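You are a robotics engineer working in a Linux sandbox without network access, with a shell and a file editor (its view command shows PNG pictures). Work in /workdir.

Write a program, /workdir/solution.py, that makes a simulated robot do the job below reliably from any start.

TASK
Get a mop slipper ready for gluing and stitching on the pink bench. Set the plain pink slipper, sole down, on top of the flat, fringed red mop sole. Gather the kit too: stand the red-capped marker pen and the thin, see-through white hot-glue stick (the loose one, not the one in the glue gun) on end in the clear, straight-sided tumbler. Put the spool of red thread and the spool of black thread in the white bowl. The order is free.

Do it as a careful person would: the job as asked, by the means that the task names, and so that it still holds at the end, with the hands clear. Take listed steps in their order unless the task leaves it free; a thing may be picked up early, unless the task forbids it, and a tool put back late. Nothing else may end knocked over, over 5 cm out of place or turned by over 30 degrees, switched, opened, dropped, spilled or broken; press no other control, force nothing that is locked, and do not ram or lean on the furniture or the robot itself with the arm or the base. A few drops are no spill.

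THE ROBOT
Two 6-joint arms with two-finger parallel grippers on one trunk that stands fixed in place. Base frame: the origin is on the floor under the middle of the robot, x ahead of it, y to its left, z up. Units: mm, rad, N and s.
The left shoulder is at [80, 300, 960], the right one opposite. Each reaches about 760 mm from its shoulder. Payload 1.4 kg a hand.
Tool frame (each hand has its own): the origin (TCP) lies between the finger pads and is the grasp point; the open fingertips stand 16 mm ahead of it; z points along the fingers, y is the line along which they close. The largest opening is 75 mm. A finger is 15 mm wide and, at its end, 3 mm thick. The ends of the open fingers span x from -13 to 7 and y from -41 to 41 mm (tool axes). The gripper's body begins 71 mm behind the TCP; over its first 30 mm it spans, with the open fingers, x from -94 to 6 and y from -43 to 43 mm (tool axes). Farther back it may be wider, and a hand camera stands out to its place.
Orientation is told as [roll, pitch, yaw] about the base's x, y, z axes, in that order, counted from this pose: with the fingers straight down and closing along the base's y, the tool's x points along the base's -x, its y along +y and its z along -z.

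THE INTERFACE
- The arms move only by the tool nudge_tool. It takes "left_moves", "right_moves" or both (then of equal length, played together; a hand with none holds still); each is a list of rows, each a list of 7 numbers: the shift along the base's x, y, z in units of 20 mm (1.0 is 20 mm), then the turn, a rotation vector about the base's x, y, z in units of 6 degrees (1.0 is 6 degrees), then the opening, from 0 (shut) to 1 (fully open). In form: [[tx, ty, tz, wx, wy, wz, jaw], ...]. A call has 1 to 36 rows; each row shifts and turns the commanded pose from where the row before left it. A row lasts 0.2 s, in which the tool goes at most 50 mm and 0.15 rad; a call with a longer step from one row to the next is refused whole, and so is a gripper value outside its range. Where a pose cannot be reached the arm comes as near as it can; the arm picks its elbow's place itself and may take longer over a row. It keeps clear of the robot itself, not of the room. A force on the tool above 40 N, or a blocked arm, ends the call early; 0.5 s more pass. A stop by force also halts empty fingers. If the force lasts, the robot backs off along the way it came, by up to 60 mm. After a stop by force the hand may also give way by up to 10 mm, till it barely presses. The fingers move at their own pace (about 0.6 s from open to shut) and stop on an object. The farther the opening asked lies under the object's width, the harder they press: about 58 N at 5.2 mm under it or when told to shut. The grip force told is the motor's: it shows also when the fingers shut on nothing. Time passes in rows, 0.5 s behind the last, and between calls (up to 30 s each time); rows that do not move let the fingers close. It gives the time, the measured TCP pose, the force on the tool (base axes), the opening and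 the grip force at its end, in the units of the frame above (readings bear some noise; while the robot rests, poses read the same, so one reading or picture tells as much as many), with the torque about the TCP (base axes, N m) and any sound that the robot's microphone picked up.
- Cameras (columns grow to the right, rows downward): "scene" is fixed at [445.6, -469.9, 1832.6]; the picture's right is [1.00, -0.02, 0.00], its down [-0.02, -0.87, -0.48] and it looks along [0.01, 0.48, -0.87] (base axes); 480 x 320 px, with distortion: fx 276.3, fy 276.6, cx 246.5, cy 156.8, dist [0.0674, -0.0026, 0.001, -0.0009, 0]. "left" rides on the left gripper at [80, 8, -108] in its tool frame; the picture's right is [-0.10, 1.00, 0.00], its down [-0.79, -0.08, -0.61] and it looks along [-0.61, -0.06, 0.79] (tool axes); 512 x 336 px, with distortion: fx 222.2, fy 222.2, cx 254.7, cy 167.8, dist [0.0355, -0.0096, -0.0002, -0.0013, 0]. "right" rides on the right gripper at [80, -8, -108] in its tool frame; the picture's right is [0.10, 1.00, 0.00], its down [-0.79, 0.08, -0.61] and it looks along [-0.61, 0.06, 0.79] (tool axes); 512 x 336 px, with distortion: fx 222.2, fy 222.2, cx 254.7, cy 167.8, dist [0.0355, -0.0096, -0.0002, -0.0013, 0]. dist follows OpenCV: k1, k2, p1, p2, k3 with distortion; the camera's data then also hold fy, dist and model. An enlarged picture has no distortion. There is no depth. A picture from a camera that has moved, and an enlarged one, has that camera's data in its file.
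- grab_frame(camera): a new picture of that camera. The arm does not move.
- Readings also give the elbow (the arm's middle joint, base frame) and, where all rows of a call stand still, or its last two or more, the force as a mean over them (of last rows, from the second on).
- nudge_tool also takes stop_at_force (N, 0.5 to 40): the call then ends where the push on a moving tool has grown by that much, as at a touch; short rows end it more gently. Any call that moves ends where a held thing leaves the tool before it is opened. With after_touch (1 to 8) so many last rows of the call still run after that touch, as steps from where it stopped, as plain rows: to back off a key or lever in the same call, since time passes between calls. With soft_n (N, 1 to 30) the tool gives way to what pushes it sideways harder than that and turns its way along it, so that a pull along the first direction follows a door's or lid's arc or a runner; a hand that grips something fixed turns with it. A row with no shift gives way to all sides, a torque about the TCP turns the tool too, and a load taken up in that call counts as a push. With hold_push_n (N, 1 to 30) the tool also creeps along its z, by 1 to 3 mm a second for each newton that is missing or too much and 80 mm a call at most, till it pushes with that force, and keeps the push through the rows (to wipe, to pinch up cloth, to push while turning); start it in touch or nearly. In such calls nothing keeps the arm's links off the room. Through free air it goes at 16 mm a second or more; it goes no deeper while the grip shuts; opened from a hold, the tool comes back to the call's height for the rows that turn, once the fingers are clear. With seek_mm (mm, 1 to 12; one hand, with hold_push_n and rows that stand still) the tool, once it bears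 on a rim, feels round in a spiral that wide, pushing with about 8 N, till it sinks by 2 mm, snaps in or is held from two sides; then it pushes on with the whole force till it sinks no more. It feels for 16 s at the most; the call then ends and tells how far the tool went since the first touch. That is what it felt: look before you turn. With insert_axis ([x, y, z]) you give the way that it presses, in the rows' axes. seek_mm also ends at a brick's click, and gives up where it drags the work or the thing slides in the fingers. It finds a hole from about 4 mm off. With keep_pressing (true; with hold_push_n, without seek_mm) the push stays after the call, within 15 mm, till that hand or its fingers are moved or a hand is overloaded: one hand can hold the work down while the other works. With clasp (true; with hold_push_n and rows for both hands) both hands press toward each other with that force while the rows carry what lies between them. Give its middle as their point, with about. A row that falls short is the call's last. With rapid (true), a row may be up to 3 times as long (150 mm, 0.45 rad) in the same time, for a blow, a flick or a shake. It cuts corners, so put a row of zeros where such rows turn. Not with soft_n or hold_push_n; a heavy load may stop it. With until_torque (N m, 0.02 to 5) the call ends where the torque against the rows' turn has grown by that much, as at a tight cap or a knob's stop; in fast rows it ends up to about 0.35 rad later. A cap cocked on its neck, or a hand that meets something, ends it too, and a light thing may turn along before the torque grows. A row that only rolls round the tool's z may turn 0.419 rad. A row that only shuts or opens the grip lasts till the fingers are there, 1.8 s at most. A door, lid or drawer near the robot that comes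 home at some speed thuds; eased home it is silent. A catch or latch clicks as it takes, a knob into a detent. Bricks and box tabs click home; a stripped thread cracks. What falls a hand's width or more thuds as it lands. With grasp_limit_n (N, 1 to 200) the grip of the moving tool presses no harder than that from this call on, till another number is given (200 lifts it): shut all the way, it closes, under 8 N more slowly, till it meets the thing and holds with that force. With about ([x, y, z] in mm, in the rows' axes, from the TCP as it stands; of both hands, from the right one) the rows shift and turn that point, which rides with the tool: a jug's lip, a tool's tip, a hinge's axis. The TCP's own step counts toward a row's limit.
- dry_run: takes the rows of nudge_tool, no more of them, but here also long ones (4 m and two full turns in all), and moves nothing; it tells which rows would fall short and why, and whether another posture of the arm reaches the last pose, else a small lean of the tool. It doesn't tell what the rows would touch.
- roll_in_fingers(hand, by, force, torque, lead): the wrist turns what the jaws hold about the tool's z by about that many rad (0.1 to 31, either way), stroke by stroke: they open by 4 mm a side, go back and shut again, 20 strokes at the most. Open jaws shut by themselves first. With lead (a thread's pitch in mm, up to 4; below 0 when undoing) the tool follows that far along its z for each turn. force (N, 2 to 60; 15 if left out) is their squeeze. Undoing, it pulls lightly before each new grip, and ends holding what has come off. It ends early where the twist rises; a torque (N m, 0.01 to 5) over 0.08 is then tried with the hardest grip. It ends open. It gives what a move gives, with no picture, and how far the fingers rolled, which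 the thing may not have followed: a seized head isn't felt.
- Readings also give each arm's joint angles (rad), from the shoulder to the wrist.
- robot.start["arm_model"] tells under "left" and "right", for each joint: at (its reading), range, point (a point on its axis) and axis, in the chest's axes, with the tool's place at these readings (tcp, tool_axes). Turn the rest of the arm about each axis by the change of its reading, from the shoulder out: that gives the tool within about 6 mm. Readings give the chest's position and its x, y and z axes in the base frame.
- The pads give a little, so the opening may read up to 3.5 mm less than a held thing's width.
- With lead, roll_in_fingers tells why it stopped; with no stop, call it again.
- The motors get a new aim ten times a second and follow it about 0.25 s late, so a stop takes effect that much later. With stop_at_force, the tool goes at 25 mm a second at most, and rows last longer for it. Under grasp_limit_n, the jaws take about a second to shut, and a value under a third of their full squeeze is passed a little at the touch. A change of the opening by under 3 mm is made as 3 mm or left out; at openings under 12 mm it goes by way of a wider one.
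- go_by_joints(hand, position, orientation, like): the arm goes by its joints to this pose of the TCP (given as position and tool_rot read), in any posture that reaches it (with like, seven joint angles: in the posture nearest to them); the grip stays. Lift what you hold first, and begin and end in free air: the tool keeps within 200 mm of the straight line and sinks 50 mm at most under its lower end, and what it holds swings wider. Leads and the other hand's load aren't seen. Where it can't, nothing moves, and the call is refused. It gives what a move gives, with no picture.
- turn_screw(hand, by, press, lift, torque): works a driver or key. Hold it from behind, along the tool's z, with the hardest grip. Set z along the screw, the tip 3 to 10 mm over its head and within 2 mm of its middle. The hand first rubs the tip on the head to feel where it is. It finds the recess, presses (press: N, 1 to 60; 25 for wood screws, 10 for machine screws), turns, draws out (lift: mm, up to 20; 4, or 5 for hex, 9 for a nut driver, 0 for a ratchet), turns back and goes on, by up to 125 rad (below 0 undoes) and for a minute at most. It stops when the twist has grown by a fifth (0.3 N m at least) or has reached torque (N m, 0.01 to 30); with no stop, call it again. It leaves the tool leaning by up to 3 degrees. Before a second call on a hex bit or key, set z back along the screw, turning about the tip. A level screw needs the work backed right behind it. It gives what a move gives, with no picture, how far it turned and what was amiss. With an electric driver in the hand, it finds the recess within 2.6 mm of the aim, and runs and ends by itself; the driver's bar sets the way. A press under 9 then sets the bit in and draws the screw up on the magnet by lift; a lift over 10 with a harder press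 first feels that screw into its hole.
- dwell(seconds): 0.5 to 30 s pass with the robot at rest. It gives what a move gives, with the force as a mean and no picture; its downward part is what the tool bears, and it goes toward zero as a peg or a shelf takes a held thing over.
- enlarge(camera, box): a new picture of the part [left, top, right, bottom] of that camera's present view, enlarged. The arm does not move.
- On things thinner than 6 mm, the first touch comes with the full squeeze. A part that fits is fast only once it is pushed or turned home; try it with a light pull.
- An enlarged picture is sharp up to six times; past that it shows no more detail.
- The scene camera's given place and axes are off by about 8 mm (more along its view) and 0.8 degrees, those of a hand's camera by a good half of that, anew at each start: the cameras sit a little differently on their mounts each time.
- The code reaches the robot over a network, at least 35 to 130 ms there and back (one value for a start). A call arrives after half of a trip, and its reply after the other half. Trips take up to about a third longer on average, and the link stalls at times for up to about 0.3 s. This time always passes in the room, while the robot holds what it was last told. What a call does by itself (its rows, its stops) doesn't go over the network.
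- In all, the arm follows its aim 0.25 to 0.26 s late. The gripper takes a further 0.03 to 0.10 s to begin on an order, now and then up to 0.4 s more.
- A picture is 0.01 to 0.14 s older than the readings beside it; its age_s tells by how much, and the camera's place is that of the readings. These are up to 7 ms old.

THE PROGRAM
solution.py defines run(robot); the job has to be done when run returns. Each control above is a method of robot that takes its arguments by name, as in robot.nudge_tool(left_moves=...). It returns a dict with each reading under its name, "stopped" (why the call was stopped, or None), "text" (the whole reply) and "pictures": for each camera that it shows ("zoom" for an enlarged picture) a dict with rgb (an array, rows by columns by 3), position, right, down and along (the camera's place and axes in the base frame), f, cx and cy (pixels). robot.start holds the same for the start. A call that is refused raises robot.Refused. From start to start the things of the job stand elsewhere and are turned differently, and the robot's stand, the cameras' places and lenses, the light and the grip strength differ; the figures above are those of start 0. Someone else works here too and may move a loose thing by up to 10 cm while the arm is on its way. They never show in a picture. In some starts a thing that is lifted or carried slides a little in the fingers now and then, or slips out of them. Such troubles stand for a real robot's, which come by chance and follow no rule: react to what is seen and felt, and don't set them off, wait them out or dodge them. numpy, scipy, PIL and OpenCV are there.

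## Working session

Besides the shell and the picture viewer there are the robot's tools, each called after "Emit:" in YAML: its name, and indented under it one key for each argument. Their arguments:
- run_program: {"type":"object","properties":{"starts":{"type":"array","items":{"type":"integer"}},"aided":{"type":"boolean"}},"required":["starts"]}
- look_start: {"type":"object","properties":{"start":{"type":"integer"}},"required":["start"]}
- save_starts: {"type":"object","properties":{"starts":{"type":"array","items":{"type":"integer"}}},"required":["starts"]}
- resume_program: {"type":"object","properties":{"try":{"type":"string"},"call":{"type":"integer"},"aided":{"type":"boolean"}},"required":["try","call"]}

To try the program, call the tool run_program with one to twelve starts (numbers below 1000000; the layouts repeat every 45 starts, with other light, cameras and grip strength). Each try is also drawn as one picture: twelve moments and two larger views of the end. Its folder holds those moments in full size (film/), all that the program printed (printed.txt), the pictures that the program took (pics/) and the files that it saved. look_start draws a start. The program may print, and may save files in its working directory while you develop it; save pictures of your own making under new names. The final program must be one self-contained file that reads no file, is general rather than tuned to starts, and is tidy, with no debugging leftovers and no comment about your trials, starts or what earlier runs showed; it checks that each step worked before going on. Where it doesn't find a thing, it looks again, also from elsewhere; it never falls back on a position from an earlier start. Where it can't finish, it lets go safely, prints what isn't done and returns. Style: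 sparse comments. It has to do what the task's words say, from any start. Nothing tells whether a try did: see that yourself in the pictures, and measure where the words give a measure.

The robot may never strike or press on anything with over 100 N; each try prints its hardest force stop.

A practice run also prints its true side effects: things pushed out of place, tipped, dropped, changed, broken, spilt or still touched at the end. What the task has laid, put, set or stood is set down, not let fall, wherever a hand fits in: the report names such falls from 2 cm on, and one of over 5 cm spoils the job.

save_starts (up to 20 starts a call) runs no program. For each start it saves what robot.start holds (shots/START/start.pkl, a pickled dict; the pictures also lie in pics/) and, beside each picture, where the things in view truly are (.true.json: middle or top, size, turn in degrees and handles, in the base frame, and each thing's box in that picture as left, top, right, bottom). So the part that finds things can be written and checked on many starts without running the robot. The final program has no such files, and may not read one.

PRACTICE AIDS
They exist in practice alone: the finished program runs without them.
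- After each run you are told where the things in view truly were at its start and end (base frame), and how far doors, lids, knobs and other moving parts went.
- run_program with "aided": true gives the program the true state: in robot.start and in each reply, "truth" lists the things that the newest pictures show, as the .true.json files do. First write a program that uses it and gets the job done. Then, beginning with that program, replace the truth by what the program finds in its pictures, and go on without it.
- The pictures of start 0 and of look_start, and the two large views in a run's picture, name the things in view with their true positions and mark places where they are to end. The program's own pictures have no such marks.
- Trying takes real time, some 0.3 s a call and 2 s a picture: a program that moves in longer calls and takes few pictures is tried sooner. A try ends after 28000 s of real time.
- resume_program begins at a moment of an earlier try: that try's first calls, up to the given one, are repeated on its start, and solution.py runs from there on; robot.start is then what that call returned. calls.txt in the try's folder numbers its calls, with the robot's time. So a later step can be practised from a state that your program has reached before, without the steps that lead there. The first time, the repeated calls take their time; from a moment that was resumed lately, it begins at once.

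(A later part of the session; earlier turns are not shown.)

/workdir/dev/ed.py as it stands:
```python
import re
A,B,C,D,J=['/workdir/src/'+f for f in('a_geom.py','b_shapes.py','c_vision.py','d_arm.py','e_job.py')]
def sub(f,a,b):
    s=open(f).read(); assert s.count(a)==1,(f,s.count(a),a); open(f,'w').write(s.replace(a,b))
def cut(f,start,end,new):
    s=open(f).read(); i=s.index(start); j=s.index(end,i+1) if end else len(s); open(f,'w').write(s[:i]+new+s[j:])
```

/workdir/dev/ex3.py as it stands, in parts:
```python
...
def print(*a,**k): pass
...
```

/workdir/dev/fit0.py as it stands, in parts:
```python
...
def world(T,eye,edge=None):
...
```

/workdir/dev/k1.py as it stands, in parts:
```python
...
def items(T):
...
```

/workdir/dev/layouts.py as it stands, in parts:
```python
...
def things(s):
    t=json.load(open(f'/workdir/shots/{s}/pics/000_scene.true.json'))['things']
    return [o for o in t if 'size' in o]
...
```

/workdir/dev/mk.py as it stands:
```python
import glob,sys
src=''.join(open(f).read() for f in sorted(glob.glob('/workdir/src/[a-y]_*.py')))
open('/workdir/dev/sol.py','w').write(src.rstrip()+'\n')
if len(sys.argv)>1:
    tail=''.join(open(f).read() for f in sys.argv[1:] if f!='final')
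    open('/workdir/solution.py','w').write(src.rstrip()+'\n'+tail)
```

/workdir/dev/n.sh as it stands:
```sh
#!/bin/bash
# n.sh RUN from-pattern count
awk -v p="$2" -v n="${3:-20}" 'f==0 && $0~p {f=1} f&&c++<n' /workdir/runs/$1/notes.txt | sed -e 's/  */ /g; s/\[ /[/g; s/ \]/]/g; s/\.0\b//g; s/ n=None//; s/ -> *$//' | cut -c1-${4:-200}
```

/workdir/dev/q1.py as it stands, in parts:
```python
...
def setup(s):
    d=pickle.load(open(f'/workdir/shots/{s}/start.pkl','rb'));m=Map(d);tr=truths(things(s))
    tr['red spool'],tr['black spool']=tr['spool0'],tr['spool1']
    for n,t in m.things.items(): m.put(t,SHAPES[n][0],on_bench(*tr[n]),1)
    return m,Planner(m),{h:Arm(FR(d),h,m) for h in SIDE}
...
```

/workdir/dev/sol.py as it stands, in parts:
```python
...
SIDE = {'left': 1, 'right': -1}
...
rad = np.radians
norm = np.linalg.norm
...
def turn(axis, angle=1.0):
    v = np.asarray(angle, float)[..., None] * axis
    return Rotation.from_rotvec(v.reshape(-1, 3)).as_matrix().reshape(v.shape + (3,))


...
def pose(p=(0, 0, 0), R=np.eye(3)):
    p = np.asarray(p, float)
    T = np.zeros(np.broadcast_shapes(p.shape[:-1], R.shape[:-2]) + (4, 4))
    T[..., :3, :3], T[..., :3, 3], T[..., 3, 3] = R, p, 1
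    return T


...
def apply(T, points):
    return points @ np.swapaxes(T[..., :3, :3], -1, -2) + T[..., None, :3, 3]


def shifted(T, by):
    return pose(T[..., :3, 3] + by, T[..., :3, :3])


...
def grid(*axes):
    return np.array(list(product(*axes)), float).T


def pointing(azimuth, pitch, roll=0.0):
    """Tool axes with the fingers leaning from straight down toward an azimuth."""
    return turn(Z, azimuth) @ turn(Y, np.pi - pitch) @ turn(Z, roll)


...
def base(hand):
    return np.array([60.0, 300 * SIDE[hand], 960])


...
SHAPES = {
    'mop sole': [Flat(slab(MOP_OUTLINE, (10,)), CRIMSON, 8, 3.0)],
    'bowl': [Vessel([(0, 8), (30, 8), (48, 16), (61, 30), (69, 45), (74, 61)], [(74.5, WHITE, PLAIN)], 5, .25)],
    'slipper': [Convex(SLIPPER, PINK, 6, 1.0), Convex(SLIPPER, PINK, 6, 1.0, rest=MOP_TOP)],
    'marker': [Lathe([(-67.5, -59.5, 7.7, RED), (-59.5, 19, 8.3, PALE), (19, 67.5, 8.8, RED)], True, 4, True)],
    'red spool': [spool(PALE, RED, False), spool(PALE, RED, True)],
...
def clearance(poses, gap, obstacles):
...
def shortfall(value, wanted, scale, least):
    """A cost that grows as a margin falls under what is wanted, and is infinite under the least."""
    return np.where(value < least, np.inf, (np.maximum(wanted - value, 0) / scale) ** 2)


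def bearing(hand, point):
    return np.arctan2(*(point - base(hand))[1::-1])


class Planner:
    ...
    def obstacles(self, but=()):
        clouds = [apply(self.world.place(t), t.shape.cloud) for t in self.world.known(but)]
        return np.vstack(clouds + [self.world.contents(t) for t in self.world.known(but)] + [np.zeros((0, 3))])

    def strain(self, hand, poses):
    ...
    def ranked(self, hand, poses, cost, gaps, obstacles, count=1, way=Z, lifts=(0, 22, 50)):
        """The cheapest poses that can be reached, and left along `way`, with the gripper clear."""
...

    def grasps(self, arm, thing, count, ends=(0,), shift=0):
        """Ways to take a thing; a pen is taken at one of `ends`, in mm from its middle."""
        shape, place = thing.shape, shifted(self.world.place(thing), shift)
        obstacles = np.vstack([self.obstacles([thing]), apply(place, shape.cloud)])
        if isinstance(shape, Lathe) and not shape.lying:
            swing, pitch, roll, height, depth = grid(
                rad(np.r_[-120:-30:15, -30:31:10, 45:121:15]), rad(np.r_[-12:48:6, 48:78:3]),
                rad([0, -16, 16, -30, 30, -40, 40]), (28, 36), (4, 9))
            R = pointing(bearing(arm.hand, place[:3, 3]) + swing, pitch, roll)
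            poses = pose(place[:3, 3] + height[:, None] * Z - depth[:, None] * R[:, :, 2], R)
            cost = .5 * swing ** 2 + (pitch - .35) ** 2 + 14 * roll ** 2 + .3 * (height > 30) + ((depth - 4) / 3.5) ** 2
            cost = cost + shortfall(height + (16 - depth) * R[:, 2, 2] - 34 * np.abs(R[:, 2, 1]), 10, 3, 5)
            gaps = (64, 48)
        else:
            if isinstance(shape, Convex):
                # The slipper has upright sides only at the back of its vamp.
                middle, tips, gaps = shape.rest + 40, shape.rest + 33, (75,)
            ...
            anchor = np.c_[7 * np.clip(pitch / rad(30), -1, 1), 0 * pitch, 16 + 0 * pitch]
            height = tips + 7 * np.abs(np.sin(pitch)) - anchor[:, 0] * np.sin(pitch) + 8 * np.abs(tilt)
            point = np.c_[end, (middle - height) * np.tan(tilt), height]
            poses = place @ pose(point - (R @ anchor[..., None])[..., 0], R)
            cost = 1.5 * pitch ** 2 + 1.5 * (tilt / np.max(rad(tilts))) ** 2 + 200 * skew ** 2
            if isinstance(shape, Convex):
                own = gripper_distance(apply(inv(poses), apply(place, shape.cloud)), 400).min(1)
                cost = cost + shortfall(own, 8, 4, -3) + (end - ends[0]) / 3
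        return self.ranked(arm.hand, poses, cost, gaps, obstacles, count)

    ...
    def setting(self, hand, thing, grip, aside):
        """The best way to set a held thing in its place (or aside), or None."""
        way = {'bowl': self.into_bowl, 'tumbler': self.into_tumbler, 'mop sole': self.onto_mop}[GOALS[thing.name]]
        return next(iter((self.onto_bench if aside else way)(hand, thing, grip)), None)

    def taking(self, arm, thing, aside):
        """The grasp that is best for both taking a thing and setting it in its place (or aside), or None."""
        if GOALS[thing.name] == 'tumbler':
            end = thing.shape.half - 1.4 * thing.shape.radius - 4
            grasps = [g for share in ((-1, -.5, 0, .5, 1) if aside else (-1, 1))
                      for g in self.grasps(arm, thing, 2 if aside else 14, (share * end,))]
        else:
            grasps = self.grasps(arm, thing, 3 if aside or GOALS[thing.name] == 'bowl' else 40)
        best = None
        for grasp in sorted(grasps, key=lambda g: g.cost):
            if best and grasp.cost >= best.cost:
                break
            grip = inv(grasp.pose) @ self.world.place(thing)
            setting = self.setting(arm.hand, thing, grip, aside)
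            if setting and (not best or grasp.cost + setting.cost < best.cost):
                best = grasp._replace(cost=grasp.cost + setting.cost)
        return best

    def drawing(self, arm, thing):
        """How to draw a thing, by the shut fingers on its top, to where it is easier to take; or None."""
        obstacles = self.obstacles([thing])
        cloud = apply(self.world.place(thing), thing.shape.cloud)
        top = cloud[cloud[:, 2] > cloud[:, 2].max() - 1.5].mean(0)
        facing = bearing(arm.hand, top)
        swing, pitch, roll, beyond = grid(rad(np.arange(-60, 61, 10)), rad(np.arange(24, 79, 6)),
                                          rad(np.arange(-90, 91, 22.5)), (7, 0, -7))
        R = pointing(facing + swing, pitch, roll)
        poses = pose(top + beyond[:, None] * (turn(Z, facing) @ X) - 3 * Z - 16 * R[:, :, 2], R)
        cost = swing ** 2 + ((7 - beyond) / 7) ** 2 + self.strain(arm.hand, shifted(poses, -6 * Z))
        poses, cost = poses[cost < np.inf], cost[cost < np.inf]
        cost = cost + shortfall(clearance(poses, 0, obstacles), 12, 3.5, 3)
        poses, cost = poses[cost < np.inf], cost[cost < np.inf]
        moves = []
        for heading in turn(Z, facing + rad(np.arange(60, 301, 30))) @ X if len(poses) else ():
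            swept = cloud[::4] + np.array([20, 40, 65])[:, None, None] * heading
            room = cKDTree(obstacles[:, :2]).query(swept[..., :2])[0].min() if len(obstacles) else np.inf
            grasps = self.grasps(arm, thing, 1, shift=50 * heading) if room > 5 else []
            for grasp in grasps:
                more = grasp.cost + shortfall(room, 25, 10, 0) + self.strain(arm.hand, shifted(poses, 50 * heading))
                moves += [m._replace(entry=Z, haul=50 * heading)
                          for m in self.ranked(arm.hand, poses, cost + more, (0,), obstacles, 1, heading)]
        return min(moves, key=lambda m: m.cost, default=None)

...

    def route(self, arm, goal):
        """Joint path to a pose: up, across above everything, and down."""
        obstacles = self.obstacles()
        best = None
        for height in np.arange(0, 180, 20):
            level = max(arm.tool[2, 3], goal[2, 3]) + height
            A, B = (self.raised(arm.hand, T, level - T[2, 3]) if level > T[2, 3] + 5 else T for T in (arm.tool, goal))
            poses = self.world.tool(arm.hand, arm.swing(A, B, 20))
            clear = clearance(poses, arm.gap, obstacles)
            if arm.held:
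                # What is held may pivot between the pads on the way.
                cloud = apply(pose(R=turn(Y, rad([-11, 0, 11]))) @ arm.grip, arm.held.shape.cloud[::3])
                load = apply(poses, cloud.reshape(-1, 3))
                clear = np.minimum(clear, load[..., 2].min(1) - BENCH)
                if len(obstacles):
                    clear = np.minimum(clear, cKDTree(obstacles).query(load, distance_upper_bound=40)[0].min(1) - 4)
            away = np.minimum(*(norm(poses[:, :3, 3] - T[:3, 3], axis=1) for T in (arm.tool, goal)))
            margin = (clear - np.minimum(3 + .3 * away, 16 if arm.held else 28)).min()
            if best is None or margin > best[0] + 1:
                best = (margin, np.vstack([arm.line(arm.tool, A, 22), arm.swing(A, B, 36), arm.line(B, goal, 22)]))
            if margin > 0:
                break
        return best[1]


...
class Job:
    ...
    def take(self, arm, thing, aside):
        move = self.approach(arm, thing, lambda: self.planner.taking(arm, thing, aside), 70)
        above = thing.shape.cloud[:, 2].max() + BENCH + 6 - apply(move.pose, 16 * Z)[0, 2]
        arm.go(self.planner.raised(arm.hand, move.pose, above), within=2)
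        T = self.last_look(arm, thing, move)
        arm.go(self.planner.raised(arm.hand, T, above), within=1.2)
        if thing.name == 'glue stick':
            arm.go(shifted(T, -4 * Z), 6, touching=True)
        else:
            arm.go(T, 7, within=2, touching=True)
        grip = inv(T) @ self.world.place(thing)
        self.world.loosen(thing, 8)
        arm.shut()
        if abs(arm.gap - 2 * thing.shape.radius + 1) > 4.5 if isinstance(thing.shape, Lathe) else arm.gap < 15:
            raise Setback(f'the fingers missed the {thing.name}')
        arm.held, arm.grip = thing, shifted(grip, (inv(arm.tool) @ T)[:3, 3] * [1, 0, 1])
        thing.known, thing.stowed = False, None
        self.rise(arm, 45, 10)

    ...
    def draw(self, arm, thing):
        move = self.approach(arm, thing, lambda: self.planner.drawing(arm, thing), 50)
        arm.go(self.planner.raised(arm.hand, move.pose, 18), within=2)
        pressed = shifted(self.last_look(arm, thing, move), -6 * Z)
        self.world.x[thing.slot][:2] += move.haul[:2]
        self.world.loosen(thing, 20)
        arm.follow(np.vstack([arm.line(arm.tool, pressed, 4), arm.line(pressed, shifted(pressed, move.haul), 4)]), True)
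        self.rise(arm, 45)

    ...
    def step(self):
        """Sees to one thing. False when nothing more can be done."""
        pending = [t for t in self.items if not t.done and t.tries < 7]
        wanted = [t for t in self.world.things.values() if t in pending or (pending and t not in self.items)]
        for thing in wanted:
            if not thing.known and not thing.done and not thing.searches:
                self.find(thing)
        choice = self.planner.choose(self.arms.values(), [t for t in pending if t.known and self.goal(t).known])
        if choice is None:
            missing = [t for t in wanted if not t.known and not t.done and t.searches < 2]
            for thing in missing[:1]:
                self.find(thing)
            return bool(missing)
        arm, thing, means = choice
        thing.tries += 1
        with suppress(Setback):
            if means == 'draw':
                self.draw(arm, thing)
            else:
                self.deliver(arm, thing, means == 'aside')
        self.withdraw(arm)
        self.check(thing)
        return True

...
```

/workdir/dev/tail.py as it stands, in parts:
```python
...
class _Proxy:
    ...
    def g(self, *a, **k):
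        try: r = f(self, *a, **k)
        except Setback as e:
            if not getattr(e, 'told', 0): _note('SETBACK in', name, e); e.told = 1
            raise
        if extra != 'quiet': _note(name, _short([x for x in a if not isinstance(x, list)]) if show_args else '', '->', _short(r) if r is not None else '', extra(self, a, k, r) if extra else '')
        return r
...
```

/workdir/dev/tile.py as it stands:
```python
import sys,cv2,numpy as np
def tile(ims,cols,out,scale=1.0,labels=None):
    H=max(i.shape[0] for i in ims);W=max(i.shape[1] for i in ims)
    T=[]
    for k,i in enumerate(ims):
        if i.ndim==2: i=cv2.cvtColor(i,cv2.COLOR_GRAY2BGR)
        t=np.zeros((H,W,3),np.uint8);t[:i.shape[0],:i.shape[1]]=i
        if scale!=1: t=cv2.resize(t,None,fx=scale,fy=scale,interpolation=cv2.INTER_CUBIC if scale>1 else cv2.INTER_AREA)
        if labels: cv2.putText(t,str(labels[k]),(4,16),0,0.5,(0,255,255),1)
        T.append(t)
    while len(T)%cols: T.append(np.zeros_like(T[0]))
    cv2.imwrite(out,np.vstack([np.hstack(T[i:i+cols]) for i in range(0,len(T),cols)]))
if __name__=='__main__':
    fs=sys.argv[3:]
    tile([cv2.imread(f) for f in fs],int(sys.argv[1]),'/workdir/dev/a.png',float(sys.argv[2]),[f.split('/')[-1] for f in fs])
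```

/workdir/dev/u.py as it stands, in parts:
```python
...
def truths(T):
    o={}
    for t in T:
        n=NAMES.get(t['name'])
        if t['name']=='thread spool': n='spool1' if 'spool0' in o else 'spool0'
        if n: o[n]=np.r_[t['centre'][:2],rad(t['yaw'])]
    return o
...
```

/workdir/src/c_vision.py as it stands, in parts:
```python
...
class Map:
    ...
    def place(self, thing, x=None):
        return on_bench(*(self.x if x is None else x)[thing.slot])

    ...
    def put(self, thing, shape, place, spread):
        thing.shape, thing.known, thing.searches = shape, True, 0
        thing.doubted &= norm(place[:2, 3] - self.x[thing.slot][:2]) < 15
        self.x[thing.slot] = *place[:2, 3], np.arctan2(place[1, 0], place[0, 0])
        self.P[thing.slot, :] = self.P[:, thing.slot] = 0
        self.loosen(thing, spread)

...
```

```bash
cd /workdir/dev; python3 s.py 017 018 019 | cut -c1-220; grep -n "draw" ../runs/019_start18/notes.txt | sed -e 's/  */ /g' | cut -c1-200 | head; cat q1.py
```

```text
017_start16    BAD spool | sl  1/ 179/0 sp 314/90 sp 17/ 0 ma 11/100/7 gl? | t322 cpu 86   Not done: the red spool is not in its place (bowl).
017_start18    BAD spool | sl  4/   0/0 sp 191/ 0 sp 18/ 0 ma 11/90/9 gl? | t527 cpu 90   Not done: the red spool is not in its place (bowl).
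017_start25    OK  | sl 11/ 179/0 sp 15/ 0 sp 23/ 0 ma 13/90/9 gl? | t410 cpu 73  ['something is in the way', 'something is in the way', 'the tumbler does not keep its place'] 
017_start26    OK  | sl  6/   1/0 sp 18/ 0 sp 15/ 0 ma 10/90/9 gl? | t312 cpu 71   
017_start27    OK  | sl  3/   0/0 sp 21/ 0 sp 11/ 0 ma  9/91/9 gl? | t299 cpu 55   
017_start28    OK  | sl  5/   0/0 sp 19/ 0 sp 27/22 ma 12/90/9 gl 13/90/8 | t320 cpu 61   
017_start29    OK  | sl 21/-180/0 sp 15/ 0 sp 13/ 0 ma  9/90/9 gl? | t351 cpu 61  ['stopped in row 5 (right hand): the held '] 
017_start30    OK  | sl  4/ 179/0 sp 21/ 0 sp  9/ 0 ma  9/69/8 gl? | t316 cpu 56   
017_start31    OK  | sl  4/-178/0 sp 15/ 0 sp 22/80 ma  9/90/9 gl 10/85/8 | t308 cpu 57   
017_start32    OK  | sl 22/-180/0 sp 14/ 0 sp 19/ 0 ma 14/85/7 gl 18/79/8 | t377 cpu 72  ['stopped in row 2 (left hand): the force ', 'stopped in row 6 (right hand): the held ', 'stopped in row 7 (right hand): the held '
017_start33    OK  | sl  3/-178/0 sp 19/ 0 sp 21/ 0 ma 16/81/8 gl? | t305 cpu 53   
017_start34    BAD spool | sl  6/ 179/0 sp 309/ 0 sp 21/ 0 ma  9/90/9 gl? | t657 cpu 119  ['the fingers missed the red spool', 'the red spool has gone', 'the black spool has gone', 'the black spool has moved', 'the black
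/workdir/runs/018_start17 no log
/workdir/runs/018_start18 no log
/workdir/runs/018_start20 no log
/workdir/runs/018_start29 no log
/workdir/runs/018_start32 no log
/workdir/runs/018_start34 no log
019_start13    OK  | sl  4/ 178/0 sp 14/ 0 sp 17/ 0 ma 16/102/8 gl? | t337 cpu 60  ['stopped in row 5 (left hand): the force '] 
019_start16    BAD spool | sl  2/ 179/0 sp 15/ 0 sp 173/ 0 ma 15/103/8 gl  8/100/7 | t455 cpu 122  ['something is in the way', 'no way to reach the black spool', 'no way to reach the black spool', 'no way to reach the bl
019_start17    OK  | sl  0/   1/0 sp 18/ 0 sp 20/ 0 ma  9/90/9 gl? | t330 cpu 64  ['the marker has moved'] 
019_start18    BAD spool | sl 10/   0/0 sp 186/ 0 sp 21/ 0 ma 10/90/9 gl? | t314 cpu 66  ['stopped in row 3 (left hand): the force '] Not done: the red spool is not in its place (bowl).
019_start20    OK  | sl  3/ 178/0 sp 20/ 0 sp 20/ 0 ma 12/90/9 gl 20/83/8 | t308 cpu 58  ['stopped in row 6 (left hand): the force '] 
019_start22    OK  | sl  7/  -2/0 sp 18/ 0 sp 11/ 0 ma  9/90/9 gl 16/73/8 | t322 cpu 61   
019_start25    OK  | sl 11/ 179/0 sp 18/ 0 sp 11/ 0 ma 13/90/9 gl? | t313 cpu 70   
019_start29    OK  | sl  9/-179/0 sp 15/ 0 sp 19/ 0 ma  8/90/9 gl? | t343 cpu 67  ['the black spool has gone'] Not done: the slipper is not in its place (mop sole).
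019_start32    OK  | sl  5/-178/0 sp 18/ 0 sp 15/ 0 ma 10/90/9 gl 16/78/8 | t410 cpu 74  ['stopped in row 8 (right hand): the held ', 'the marker has moved'] 
019_start34    OK  | sl  9/ 179/0 sp 13/90 sp 23/ 0 ma 12/90/9 gl 10/104/7 | t368 cpu 87  ['the tumbler does not keep its place'] 
87: 61 withdraw [left] -> 
135: 89 withdraw [right] -> 
181:118 withdraw [right] -> 
192:119 drawing [left,red spool] -> None
193:119 drawing [right,red spool] -> Move(c38.1 p[758.6 4.2 844.9] pitch72 gap0) [-29.9 -40.1 0. ]
234:145 withdraw [right] -> 
243:146 drawing [left,red spool] -> None
244:146 drawing [right,red spool] -> Move(c37.6 p[758.1 3.9 844.9] pitch72 gap0) [-29.9 -40.1 0. ]
245:146 choose -> [right,red spool,draw] 
246:146 drawing [right,red spool] -> Move(c37.6 p[758.1 3.9 844.9] pitch72 gap0) [-29.9 -40.1 0. ]
from u import *
from layouts import things
from multiprocessing import Pool
class FR:
    def __init__(s,d): s.start=d
def setup(s):
    d=pickle.load(open(f'/workdir/shots/{s}/start.pkl','rb'));m=Map(d);tr=truths(things(s))
    tr['red spool'],tr['black spool']=tr['spool0'],tr['spool1']
    for n,t in m.things.items(): m.put(t,SHAPES[n][0],on_bench(*tr[n]),1)
    return m,Planner(m),{h:Arm(FR(d),h,m) for h in SIDE}
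def desc(h,m,T):
    q=m.joints(h,T)[0];return 'p%dr%d'%(np.degrees(np.arccos(-T[2,2])),np.degrees(q[5]))
def sim(s,move=None):
    cv2.setNumThreads(1)
    m,pl,arms=setup(s);o='%2d'%s;t0=time.time()
    if move: move(m)
    todo=[m.things[n] for n in GOALS]
    for _ in range(9):
        if not todo: break
        c=pl.choose(arms.values(),todo)
        if not c: break
        arm,t,means=c;h=arm.hand;n=t.name;t.tries+=1;aside=means=='aside'
        if means=='draw':
            g=pl.drawing(arm,t);o+=' | DRAW %s %s %.0f %s %s tip%s'%(n[:2],h,g.cost,desc(h,m,g.pose),g.haul[:2].round(),(apply(g.pose,16*Z)[0]-m.place(t)[:3,3]).round());m.x[t.slot][:2]+=g.haul[:2];continue
        g=pl.taking(arm,t,aside);grip=inv(g.pose)@m.place(t);p=pl.setting(h,t,grip,aside);T=p.pose@grip
        if g.cost>=8 or aside: o+=' | %s%s%s %.0f+%.0f %s>%s'%('ASIDE '*aside,n[:2],'L'*(h=='left' and n!='slipper'),g.cost-p.cost,p.cost,desc(h,m,g.pose),desc(h,m,p.pose))
        else: o+=' '+n[0]+'L'*(h=='left' and n!='slipper')
        if aside or n=='slipper': m.put(t,SHAPES[n][-1] if not aside else t.shape,T,1)
        else: t.known=False;t.stowed=shifted(T,-m.place(m.things[GOALS[n]])[:3,3])
        if not aside: todo.remove(t)
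    return o+(' FAIL %s'%[t.name for t in todo] if todo else '')+' %.0fs'%(time.time()-t0)
if __name__=='__main__':
    for o in Pool(2).imap(sim,list(map(int,sys.argv[1:])) or range(45)): print(o,flush=True)
```

```bash
cd /workdir/dev; ./n.sh 019_start18 "choose -> .right,red spool,draw" 40 190; python3 q1.py 4 9 16 18 39 41
```

```text
 4 s b g m | DRAW re right 28 p59r12 [-48.  14.] tip[-7. -2. 40.] | re 10+1 p51r15>p44r0 11s
 9 s bL g | DRAW re right 0 p66r-43 [-48. -14.] tip[ 7.  2. 40.] | re 0+9 p51r7>p54r0 m 11s
16 s b g | DRAW re right 6 p72r66 [-16. -48.] tip[ 0.  0. 40.] | re 5+3 p59r-19>p33r0 m 12s
18 s b g m | DRAW re right 35 p72r92 [-30. -40.] tip[-6. -3. 40.] | DRAW re right 1 p66r88 [-47. -18.] tip[ 7.  3. 40.] r 11s
39 s b g m | DRAW re left 11 p72r-70 [-29.  40.] tip[ 0.  0. 40.] | reL 6+2 p59r21>p54r52 11s
41 s b g | DRAW re right 1 p66r17 [-19. -46.] tip[ 7.  1. 40.] r m 14s
```

```bash
cd /workdir/dev; python3 - <<'E'
import cv2,glob,numpy as np
ims=[]
for s in (9,16,18,39,41,4):
    f=glob.glob('/workdir/shots/%d/pics/*scene.png'%s)[0]
    im=cv2.imread(f)[110:300,120:440]; im=cv2.resize(im,None,fx=1.6,fy=1.6,interpolation=cv2.INTER_CUBIC); cv2.putText(im,str(s),(5,20),0,.7,(255,255,0),2); ims.append(im)
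cv2.imwrite('a.png',np.vstack([np.hstack(ims[:3]),np.hstack(ims[3:])]))
E
```

```text
(no output)
```

View /workdir/dev/a.png

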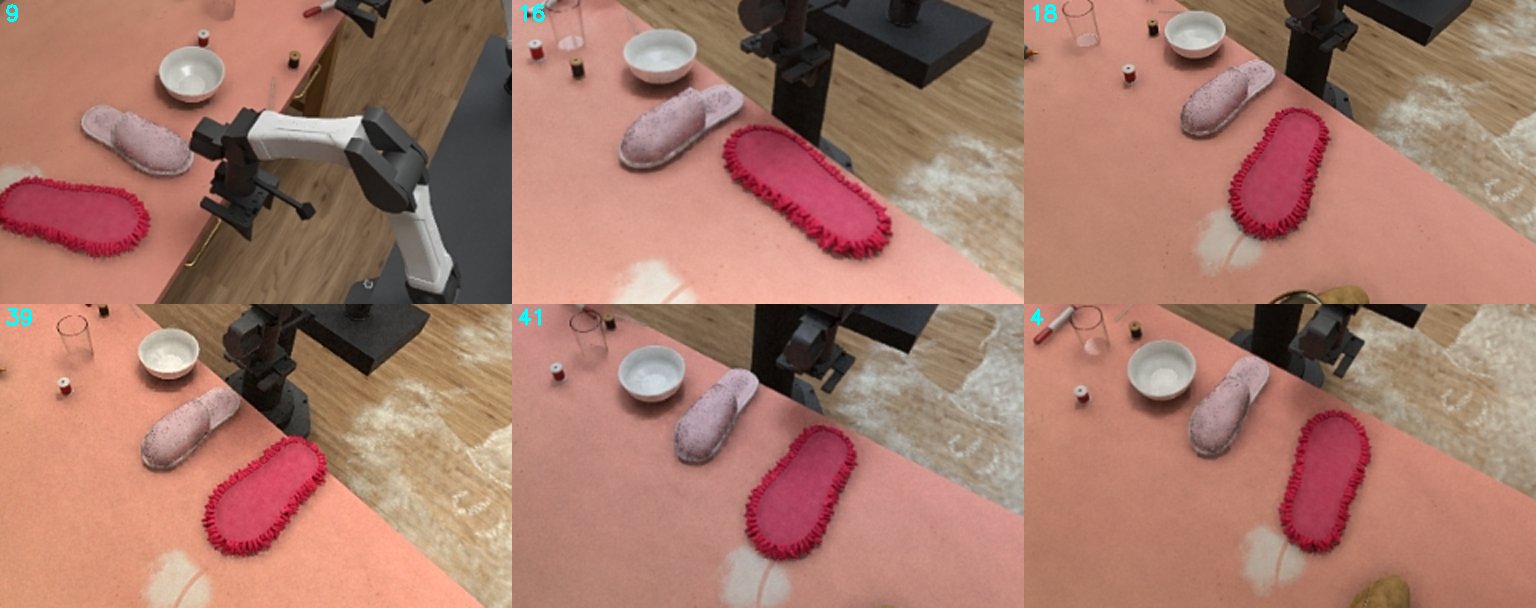

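```bash
cd /workdir/dev; sed -n 245,290p ../runs/019_start18/notes.txt | sed -e 's/  */ /g; s/\[ /[/g; s/ \]/]/g; s/\.0\b//g; s/ n=None//; s/ -> *$//' | cut -c1-200; python3 - <<'E'
from u import *
from layouts import things
for s in range(45):
    tr=truths(things(s))
    o=[]
    for n in('spool0','spool1'):
        r=min(norm(tr[n][:2]-base(h)[:2]) for h in SIDE)
        if r>690:o.append('%d %s R%.0f'%(s,tr[n][:2],r))
    if o: print(*o)
E
```

```text
146 choose -> [right,red spool,draw] 
146 drawing [right,red spool] -> Move(c37.6 p[758.1 3.9 844.9] pitch72 gap0) [-29.9 -40.1 0.]
147 set_jaw [0] -> gap 0 at [233.4 -300.9 979.3]
148 travel [right,[758.1 3.9 894.9]] -> err [0.4 -0.3 4.] gap 0 
150 fuse [right] -> bowl:[0.71,0.04] red s:[0.89,1.00] 
150 fuse [scene] -> bowl:[1.00,0.81] red s:[0.98,1.00] tumbl:[1.00,0.65] 
150 look [right,red spool]
150 drawing [right,red spool] -> Move(c36.2 p[758.9 1.2 844.9] pitch72 gap0) [-29.9 -40.1 0.]
154 go [[758.9 1.2 894.9]] -> err [2.8 0.4 15.1] F [1.8, 0.4, -0.7] gap 0 n=2 
154 approach [right,red spool,f,50] -> Move(c36.2 p[758.9 1.2 844.9] pitch72 gap0) 
156 go [[758.9 1.2 862.9]] -> err [0.8 0.1 4.2] F [2.1, 1.4, 0] gap 0 n=2 
158 fuse [right] -> bowl:[1.00,0.13] red s:[0.86,1.00] 
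158 fuse [scene] -> bowl:[1.00,0.81] red s:[0.98,0.95] tumbl:[1.00,0.65] 
158 search [red spool,25] -> [0.86,S,[779.2 9.9 800.]] 
158 look [right,red spool]
158 last_look [right,red spool,Move(c36.2 p[758.9 1.2 844.9] pitch72 gap0)] -> [758.8 1.1 844.9] 
160 go [[727.9 -38. 878.4],12] -> err [-0.9 -0.7 -3.] F [4.1, 1.3, -2.7] gap 0 
160 draw [right,red spool]
161 set_jaw [14] -> gap 14 at [726.5 -39. 875.6]
162 go [[726.5 -39. 925.6],12] -> err [0.4 -0.4 -1.6] F [-1.2, -0.1, -2.9] gap 14 
163 travel [right,[235. -300. 975.]] -> err [-1.1 0.7 6.3] gap 14 
163 withdraw [right]
165 fuse [scene] -> bowl:[1.00,1.00] red s:[-0.02,1.00] 
165 fuse [scene] -> bowl:[1.00,1.00] red s:[-0.02,1.00] tumbl:[0.88,1.00] 
165 search [red spool,140] -> [0.94,S,[774.2 10.1 800.]] 
165 fuse [scene] -> bowl:[1.00,1.00] red s:[0.99,1.00] 
165 fuse [scene] -> bowl:[1.00,1.00] red s:[0.99,1.00] tumbl:[0.88,1.00] 
165 in_place [red spool,scene] -> False 
165 taking [left,red spool,False]
165 taking [right,red spool,False]
165 taking [left,red spool,True]
165 taking [right,red spool,True]
165 drawing [left,red spool] -> None
165 drawing [right,red spool] -> None
165 choose
166 fuse [scene] -> mop s:[0.94,1.00] slipp:[0.99,1.00] red s:[1.00,1.00] 
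166 in_place [slipper,scene] -> True 
167 fuse [scene] -> bowl:[1.00,1.00] red s:[0.99,1.00] 
167 in_bowl [black spool,scene] -> [1,[608. 40.8 808.]] 
167 in_place [black spool,scene] -> True 
168 fuse [scene] -> bowl:[1.00,0.29] red s:[0.99,0.50] tumbl:[0.88,1.00] 
168 search [tumbler,25] -> [0.78,S,[776. -183.1 800.]] 
168 in_tumbler [glue stick,scene] -> [0.56,[775.3 -171.2 854.6]] 
168 in_place [glue stick,scene] -> True 
169 fuse [scene] -> bowl:[1.00,0.29] red s:[0.99,0.50] tumbl:[0.88,1.00] 
169 search [tumbler,25] -> [0.78,S,[776.1 -183.2 800.]] 
4 [ 767. -121.] R729
5 [ 754. -139.] R712
7 [711.   0.] R717
9 [756. -96.] R725
12 [728.  -6.] R730
14 [ 728. -120.] R692
18 [780.  11.] R776
28 [707. -54.] R692
32 [ 769. -244.] R711
34 [ 773. -152.] R728
37 [ 734. -131.] R695
39 [764. -13.] R760
```

```bash
cd /workdir/dev; cat > q4.py <<'E'
from q1 import *
for s in (18,39):
  m,pl,arms=setup(s);t=m.things['red spool']
  print({n:m.x[o.slot].round(1) for n,o in m.things.items()})
  for n in ('marker','glue stick','black spool'): m.things[n].known=False
  m.put(m.things['slipper'],SHAPES['slipper'][1],m.place(m.things['mop sole']),1)
  ob=pl.obstacles([t]);top=m.place(t)[:3,3]+43*Z
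  for h in SIDE:
    f=bearing(h,top)
    for beyond in (10,7,3.5,0,-4):
        swing,pitch,roll=grid(rad(np.arange(-60,61,5)),rad(np.arange(24,91,3)),rad(np.arange(-112.5,113,11.25)))
        R=pointing(f+swing,pitch,roll);poses=pose(top+beyond*(turn(Z,f)@X)-3*Z-16*R[:,:,2],R)
        c=pl.strain(h,shifted(poses,-6*Z));k=np.isfinite(c)
        cl=clearance(poses[k],0,ob) if k.any() else np.zeros(0)
        cc=c[k]+shortfall(cl,12,3.5,3)
        if np.isfinite(cc).any():
            i=cc.argmin();print(s,h,beyond,k.sum(),np.isfinite(cc).sum(),'cost %.1f clear %.0f'%(cc[i],cl[i]),np.degrees([swing[k][i],pitch[k][i],roll[k][i]]))
        else: print(s,h,beyond,k.sum(),'none',cl.max() if len(cl) else '')
E
python3 q4.py
```

```text
{'mop sole': array([701. , 420. ,   0.3]), 'bowl': array([590.,  30.,   0.]), 'slipper': array([650., 211.,   0.]), 'marker': array([ 527. , -275. ,    1.2]), 'red spool': array([780. ,  11. ,   2.6]), 'black spool': array([636. , -86. ,   2.5]), 'tumbler': array([ 777. , -182. ,   -2.8]), 'glue stick': array([ 535. , -114. ,   -0.8])}
18 left 10 78 none -18.443002700805664
18 left 7 311 none -6.97076416015625
18 left 3.5 564 none -5.270597457885742
18 left 0 775 none -0.4505481719970703
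18 left -4 1030 1 cost 7.8 clear 4 [  -5.     72.   -101.25]
18 right 10 0 none 
18 right 7 0 none 
18 right 3.5 0 none 
18 right 0 208 none -3.1389617919921875
18 right -4 502 1 cost 7.5 clear 4 [ -5.    72.   101.25]
{'mop sole': array([583., 486.,   0.]), 'bowl': array([521. ,  82. ,   1.5]), 'slipper': array([600., 261.,   0.]), 'marker': array([ 523., -300.,    1.]), 'red spool': array([764. , -13. ,  -0.4]), 'black spool': array([ 542., -188.,    2.]), 'tumbler': array([674. , -95. ,  -2.1]), 'glue stick': array([ 466. , -164. ,    1.3])}
39 left 10 496 10 cost 2.7 clear 9 [-15.   75.   67.5]
39 left 7 678 32 cost 1.8 clear 11 [-20.    72.    78.75]
39 left 3.5 911 62 cost 1.0 clear 10 [ 10.    75.   -56.25]
39 left 0 1102 97 cost 0.4 clear 14 [-15.   72.   67.5]
39 left -4 1367 156 cost 0.0 clear 14 [-15.   72.   67.5]
39 right 10 1118 none -5.686279296875
39 right 7 1304 none -5.79724645614624
39 right 3.5 1511 none -5.859426498413086
39 right 0 1677 none -6.625156402587891
39 right -4 1930 none -5.597198486328125
```

```bash
cd /workdir/dev; cat m1.py | head -30; python3 m1.py 2>&1 | cut -c1-170 | tail -45; grep -E "seed (11|81) " q3.txt | cut -c1-400
```

```text
from u import *
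import glob
for d in sorted(glob.glob('/workdir/runs/01[2-9]_*')):
    try: L=pickle.load(open(d+'/log.pkl','rb'))
    except Exception: continue
    if not L[0][2].get('truth'): continue
    last={};pos={h:None for h in SIDE};hist=[]
    for i,(n,k,r) in enumerate(L):
        if 'left_position' in r: hist.append((i,np.array(r['left_position']),np.array(r['right_position']),r['left_finger_gap'],r['right_finger_gap']))
        T=r.get('truth') or []
        sp=[t for t in T if t['name']=='thread spool']
        for t in T:
            nm=t['name']
            if nm not in('thread spool','white bowl','glue stick','tumbler','marker pen','right-foot plain slipper','mop sole'): continue
            if nm=='thread spool':
                if len(sp)<2: continue
                nm+=str([id(s) for s in sp].index(id(t)))
            c=np.array(t['centre'])
            if nm in last:
                j,c0=last[nm]
                if norm(c-c0)>15 and abs(c[2]-c0[2])<2 and t['foot_top_z'][0]<801 and abs(t['foot_top_z'][0]-800)<2:
                    hs=[h for h in hist if h[0]<=i]
                    h=hs[-1]; k2=1 if norm(h[1]-c0)<norm(h[2]-c0) else 2
                    mind=min([norm(x[k2]-c0) for x in hs if x[0]<=j]+[999])
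                    print(d.split('/')[-1],nm[:14],'calls',j,i,'from',c0[:2],'by',(c-c0)[:2],'%.0f'%norm(c-c0),'tcp-old',(h[k2]-c0).round(),'gap',round(h[k2+2]),'nearest before %.0f'%mind)
            last[nm]=(i,c)
013_start10 right-foot pla calls 34 35 from [650. 111.] by [ 19. -10.] 21 tcp-old [-123.   -5.  -13.] gap 38 nearest before 123
013_start3 right-foot pla calls 78 79 from [605. 210.] by [17. -3.] 17 tcp-old [-106.   -4.    6.] gap 0 nearest before 58
013_start3 right-foot pla calls 105 106 from [635. 210.] by [18.  4.] 18 tcp-old [-125.   -0.  -18.] gap 0 nearest before 84
015_start13 thread spool0 calls 65 66 from [ 681. -102.] by [-61.  -4.] 61 tcp-old [ -1.   6. 100.] gap 64 nearest before 270
015_start13 thread spool0 calls 66 67 from [ 620. -106.] by [-22.  -2.] 22 tcp-old [ 60.  10. 100.] gap 64 nearest before 117
016_start9 marker pen calls 196 197 from [ 692. -346.] by [-49.  -1.] 49 tcp-old [-45.   4.  20.] gap 0 nearest before 38
017_start18 right-foot pla calls 27 28 from [650. 211.] by [ 66. -31.] 73 tcp-old [-20.  -4.  92.] gap 75 nearest before 236
017_start18 right-foot pla calls 28 29 from [716. 180.] by [16. -7.] 17 tcp-old [-86.  27.  92.] gap 75 nearest before 129
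017_start25 right-foot pla calls 27 28 from [658. 142.] by [ 49. -32.] 59 tcp-old [ 9. -4. 92.] gap 75 nearest before 240
017_start25 right-foot pla calls 30 31 from [707. 110.] by [ 33. -21.] 39 tcp-old [-1.  1. 84.] gap 75 nearest before 104
017_start30 right-foot pla calls 27 28 from [600. 111.] by [  2. -54.] 54 tcp-old [-18.   1.  90.] gap 75 nearest before 205
017_start31 thread spool0 calls 56 57 from [ 666. -199.] by [-39. -45.] 60 tcp-old [-3.  2. 85.] gap 64 nearest before 251
019_start16 tumbler calls 74 75 from [ 633. -165.] by [-13.  91.] 92 tcp-old [ 39. 116.  55.] gap 48 nearest before 203
019_start29 thread spool1 calls 94 95 from [ 630. -208.] by [ 54. -26.] 60 tcp-old [-4.  5. 82.] gap 64 nearest before 136
019_start29 thread spool1 calls 95 96 from [ 684. -234.] by [14. -7.] 16 tcp-old [-58.  31.  81.] gap 64 nearest before 104
019_start32 marker pen calls 184 185 from [ 561. -264.] by [-58. -48.] 75 tcp-old [-34. -38.  26.] gap 46 nearest before 36
11 s g | blL 1+8 p57r6>p60r0 | DRAW re right 0 p23r-85 [-40.  30.] tip[ 6.  3. 40.] | DRAW re right 0 p23r-85 [-23.  44.] tip[ 6.  3. 40.] m | DRAW re right 0 p24r-85 [-27.  42.] tip[ 6.  4. 40.] | DRAW re left 0 p23r-84 [45. 22.] tip[ 6. -4. 40.] | re 0+19 p29r-9>p66r-22 596s seed 11 bowl [61. 11.]->[743. -11.]
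36 r b g | DRAW sl left 0 p29r-86 [-48.  13.] tip[44. -0. 68.] m | DRAW sl left 0 p23r-85 [-48.  13.] tip[44. -0. 68.] | DRAW sl left 0 p23r-85 [-35.  35.] tip[44. -0. 68.] | DRAW sl left 0 p23r-84 [10. 49.] tip[44.  0. 68.] | sl 3+19 p48r-5>p64r11 18s seed 81 mop sole [23. 93.]->[769. 506.]
```

```bash
cd /workdir/dev; cat > e4.py <<'E'
from ed import *
sub(D,"def grasps(self, arm, thing, count, ends=(0,), shift=0):","def grasps(self, hand, thing, count, ends=(0,), shift=0):")
sub(D,"R = pointing(bearing(arm.hand, place[:3, 3]) + swing, pitch, roll)","R = pointing(bearing(hand, place[:3, 3]) + swing, pitch, roll)")
sub(D,"return self.ranked(arm.hand, poses, cost, gaps, obstacles, count)","return self.ranked(hand, poses, cost, gaps, obstacles, count)")
sub(D,"def taking(self, arm, thing, aside):","def taking(self, hand, thing, aside):")
sub(D,"self.grasps(arm, thing, 2 if aside else 14,","self.grasps(hand, thing, 2 if aside else 14,")
sub(D,"self.grasps(arm, thing, 3 if aside or","self.grasps(hand, thing, 3 if aside or")
sub(D,"setting = self.setting(arm.hand, thing, grip, aside)","setting = self.setting(hand, thing, grip, aside)")
cut(D,"    def drawing(","    def route(",'''    def hardship(self, thing, shift):
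        """The cost of either hand's best grasp on a shifted thing; out of reach, it grows with the distance."""
        far = min(norm((self.world.place(thing)[:3, 3] + shift - base(hand))[:2]) for hand in SIDE)
        return min([g.cost for hand in SIDE for g in self.grasps(hand, thing, 1, shift=shift)] + [max(far - 600, 100) / 4])

    def drawing(self, hand, thing):
        """How to draw a thing, by the shut fingers on its top, to where it is easier to take; or None."""
        obstacles = self.obstacles([thing])
        cloud = apply(self.world.place(thing), thing.shape.cloud)
        top = cloud[cloud[:, 2] > cloud[:, 2].max() - 1.5].mean(0)
        facing = bearing(hand, top)
        swing, pitch, roll, beyond = grid(rad(np.r_[-60:-20:10, -20:21:5, 30:61:10]), rad(np.r_[24:60:6, 60:79:3]),
                                          rad(np.arange(-104, 105, 13)), (8, 4, 0, -4, -7))
        R = pointing(facing + swing, pitch, roll)
        poses = pose(top + beyond[:, None] * (turn(Z, facing) @ X) - 3 * Z - 16 * R[:, :, 2], R)
        cost = swing ** 2 + ((8 - beyond) / 3) ** 2
        found = self.ranked(hand, poses, cost + self.strain(hand, shifted(poses, -6 * Z)), (0,), obstacles, 40)
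        now, moves = self.hardship(thing, 0) if found else 0, []
        for heading in turn(Z, facing + rad(np.arange(60, 301, 30))) @ X if now > 6 else ():
            swept = cloud[::4] + np.array([20, 40, 65])[:, None, None] * heading
            room = cKDTree(obstacles[:, :2]).query(swept[..., :2])[0].min() if len(obstacles) else np.inf
            then = self.hardship(thing, 50 * heading) if room > 5 else np.inf
            if then < now - 4:
                poses, cost = np.array([m.pose for m in found]), np.array([m.cost for m in found])
                cost = cost + then + shortfall(room, 25, 10, 0) + shortfall(-heading @ turn(Z, facing) @ X, .8, .4, -1)
                moves += self.ranked(hand, shifted(poses, 50 * heading), cost, (0,), obstacles, 1, -heading, (0, 25))
        best = min(moves, key=lambda m: m.cost, default=None)
        return best and best._replace(pose=shifted(best.pose, 50 * best.entry), entry=Z, haul=-50 * best.entry)

    def choose(self, things):
        """The next (hand, thing, means): the first easy one, else the least hard; None if nothing can be done."""
        options = []
        for (means, bias), thing in product((('direct', 0), ('aside', 14), ('draw', 10)), things):
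            bias += (4 + bias / 4) * thing.tries + 30 * (means == 'draw' and thing.shape.lying)
            # The marker comes last, as it stands out of the tumbler.
            bias += 18 * (thing.name == 'marker' and len(things) > 1)
            for hand in sorted(SIDE, key=lambda h: -SIDE[h] * self.world.x[thing.slot][1]):
                if options and min(o[0] for o in options) < max(bias, 8):
                    break
                move = self.drawing(hand, thing) if means == 'draw' else self.taking(hand, thing, means == 'aside')
                if move:
                    options.append((move.cost + bias, hand, thing, means))
        return min(options, key=lambda o: o[0])[1:] if options else None

''')
sub(J,"self.planner.taking(arm, thing, aside)","self.planner.taking(arm.hand, thing, aside)")
sub(J,"self.planner.drawing(arm, thing)","self.planner.drawing(arm.hand, thing)")
sub(J,"self.planner.choose(self.arms.values(), [t","self.planner.choose([t")
sub(J,"        arm, thing, means = choice\n","        hand, thing, means = choice\n        arm = self.arms[hand]\n")
f='/workdir/dev/q1.py'
sub(f,"pl.choose(arms.values(),todo)","pl.choose(todo)")
sub(f,"arm,t,means=c;h=arm.hand","h,t,means=c;arm=h")
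E
python3 e4.py; python3 mk.py; python3 q1.py 4 9 16 18 39 41
```

```text
 4 s b g m | DRAW re right 19 p63r5 [-35.  36.] tip[ 8.  2. 40.] | re 6+4 p57r15>p38r0 13s
 9 s bL g | re 6+7 p59r-21>p54r0 m 9s
16 s b g | DRAW re right 6 p75r58 [-16. -48.] tip[ 8.  2. 40.] | re 5+3 p59r-19>p33r0 m 13s
18 s b g m | DRAW re right 43 p72r91 [-30. -40.] tip[-4. -2. 40.] | DRAW re right 1 p63r89 [-31. -39.] tip[ 7.  3. 40.] r 15s
39 s b g m | DRAW re left 12 p72r-65 [-29.  40.] tip[ 4. -2. 40.] | reL 6+2 p59r21>p54r52 12s
41 s b g | DRAW re right 2 p66r23 [-19. -46.] tip[ 8.  1. 40.] r m 14s
```

```bash
cd /workdir/dev; python3 mk.py tail.py; cd ..; python3 -c "import solution"; free -m
```

```text
               total        used        free      shared  buff/cache   available
Mem:            3984         394        2261          13        1561        3590
Swap:              0           0           0
```

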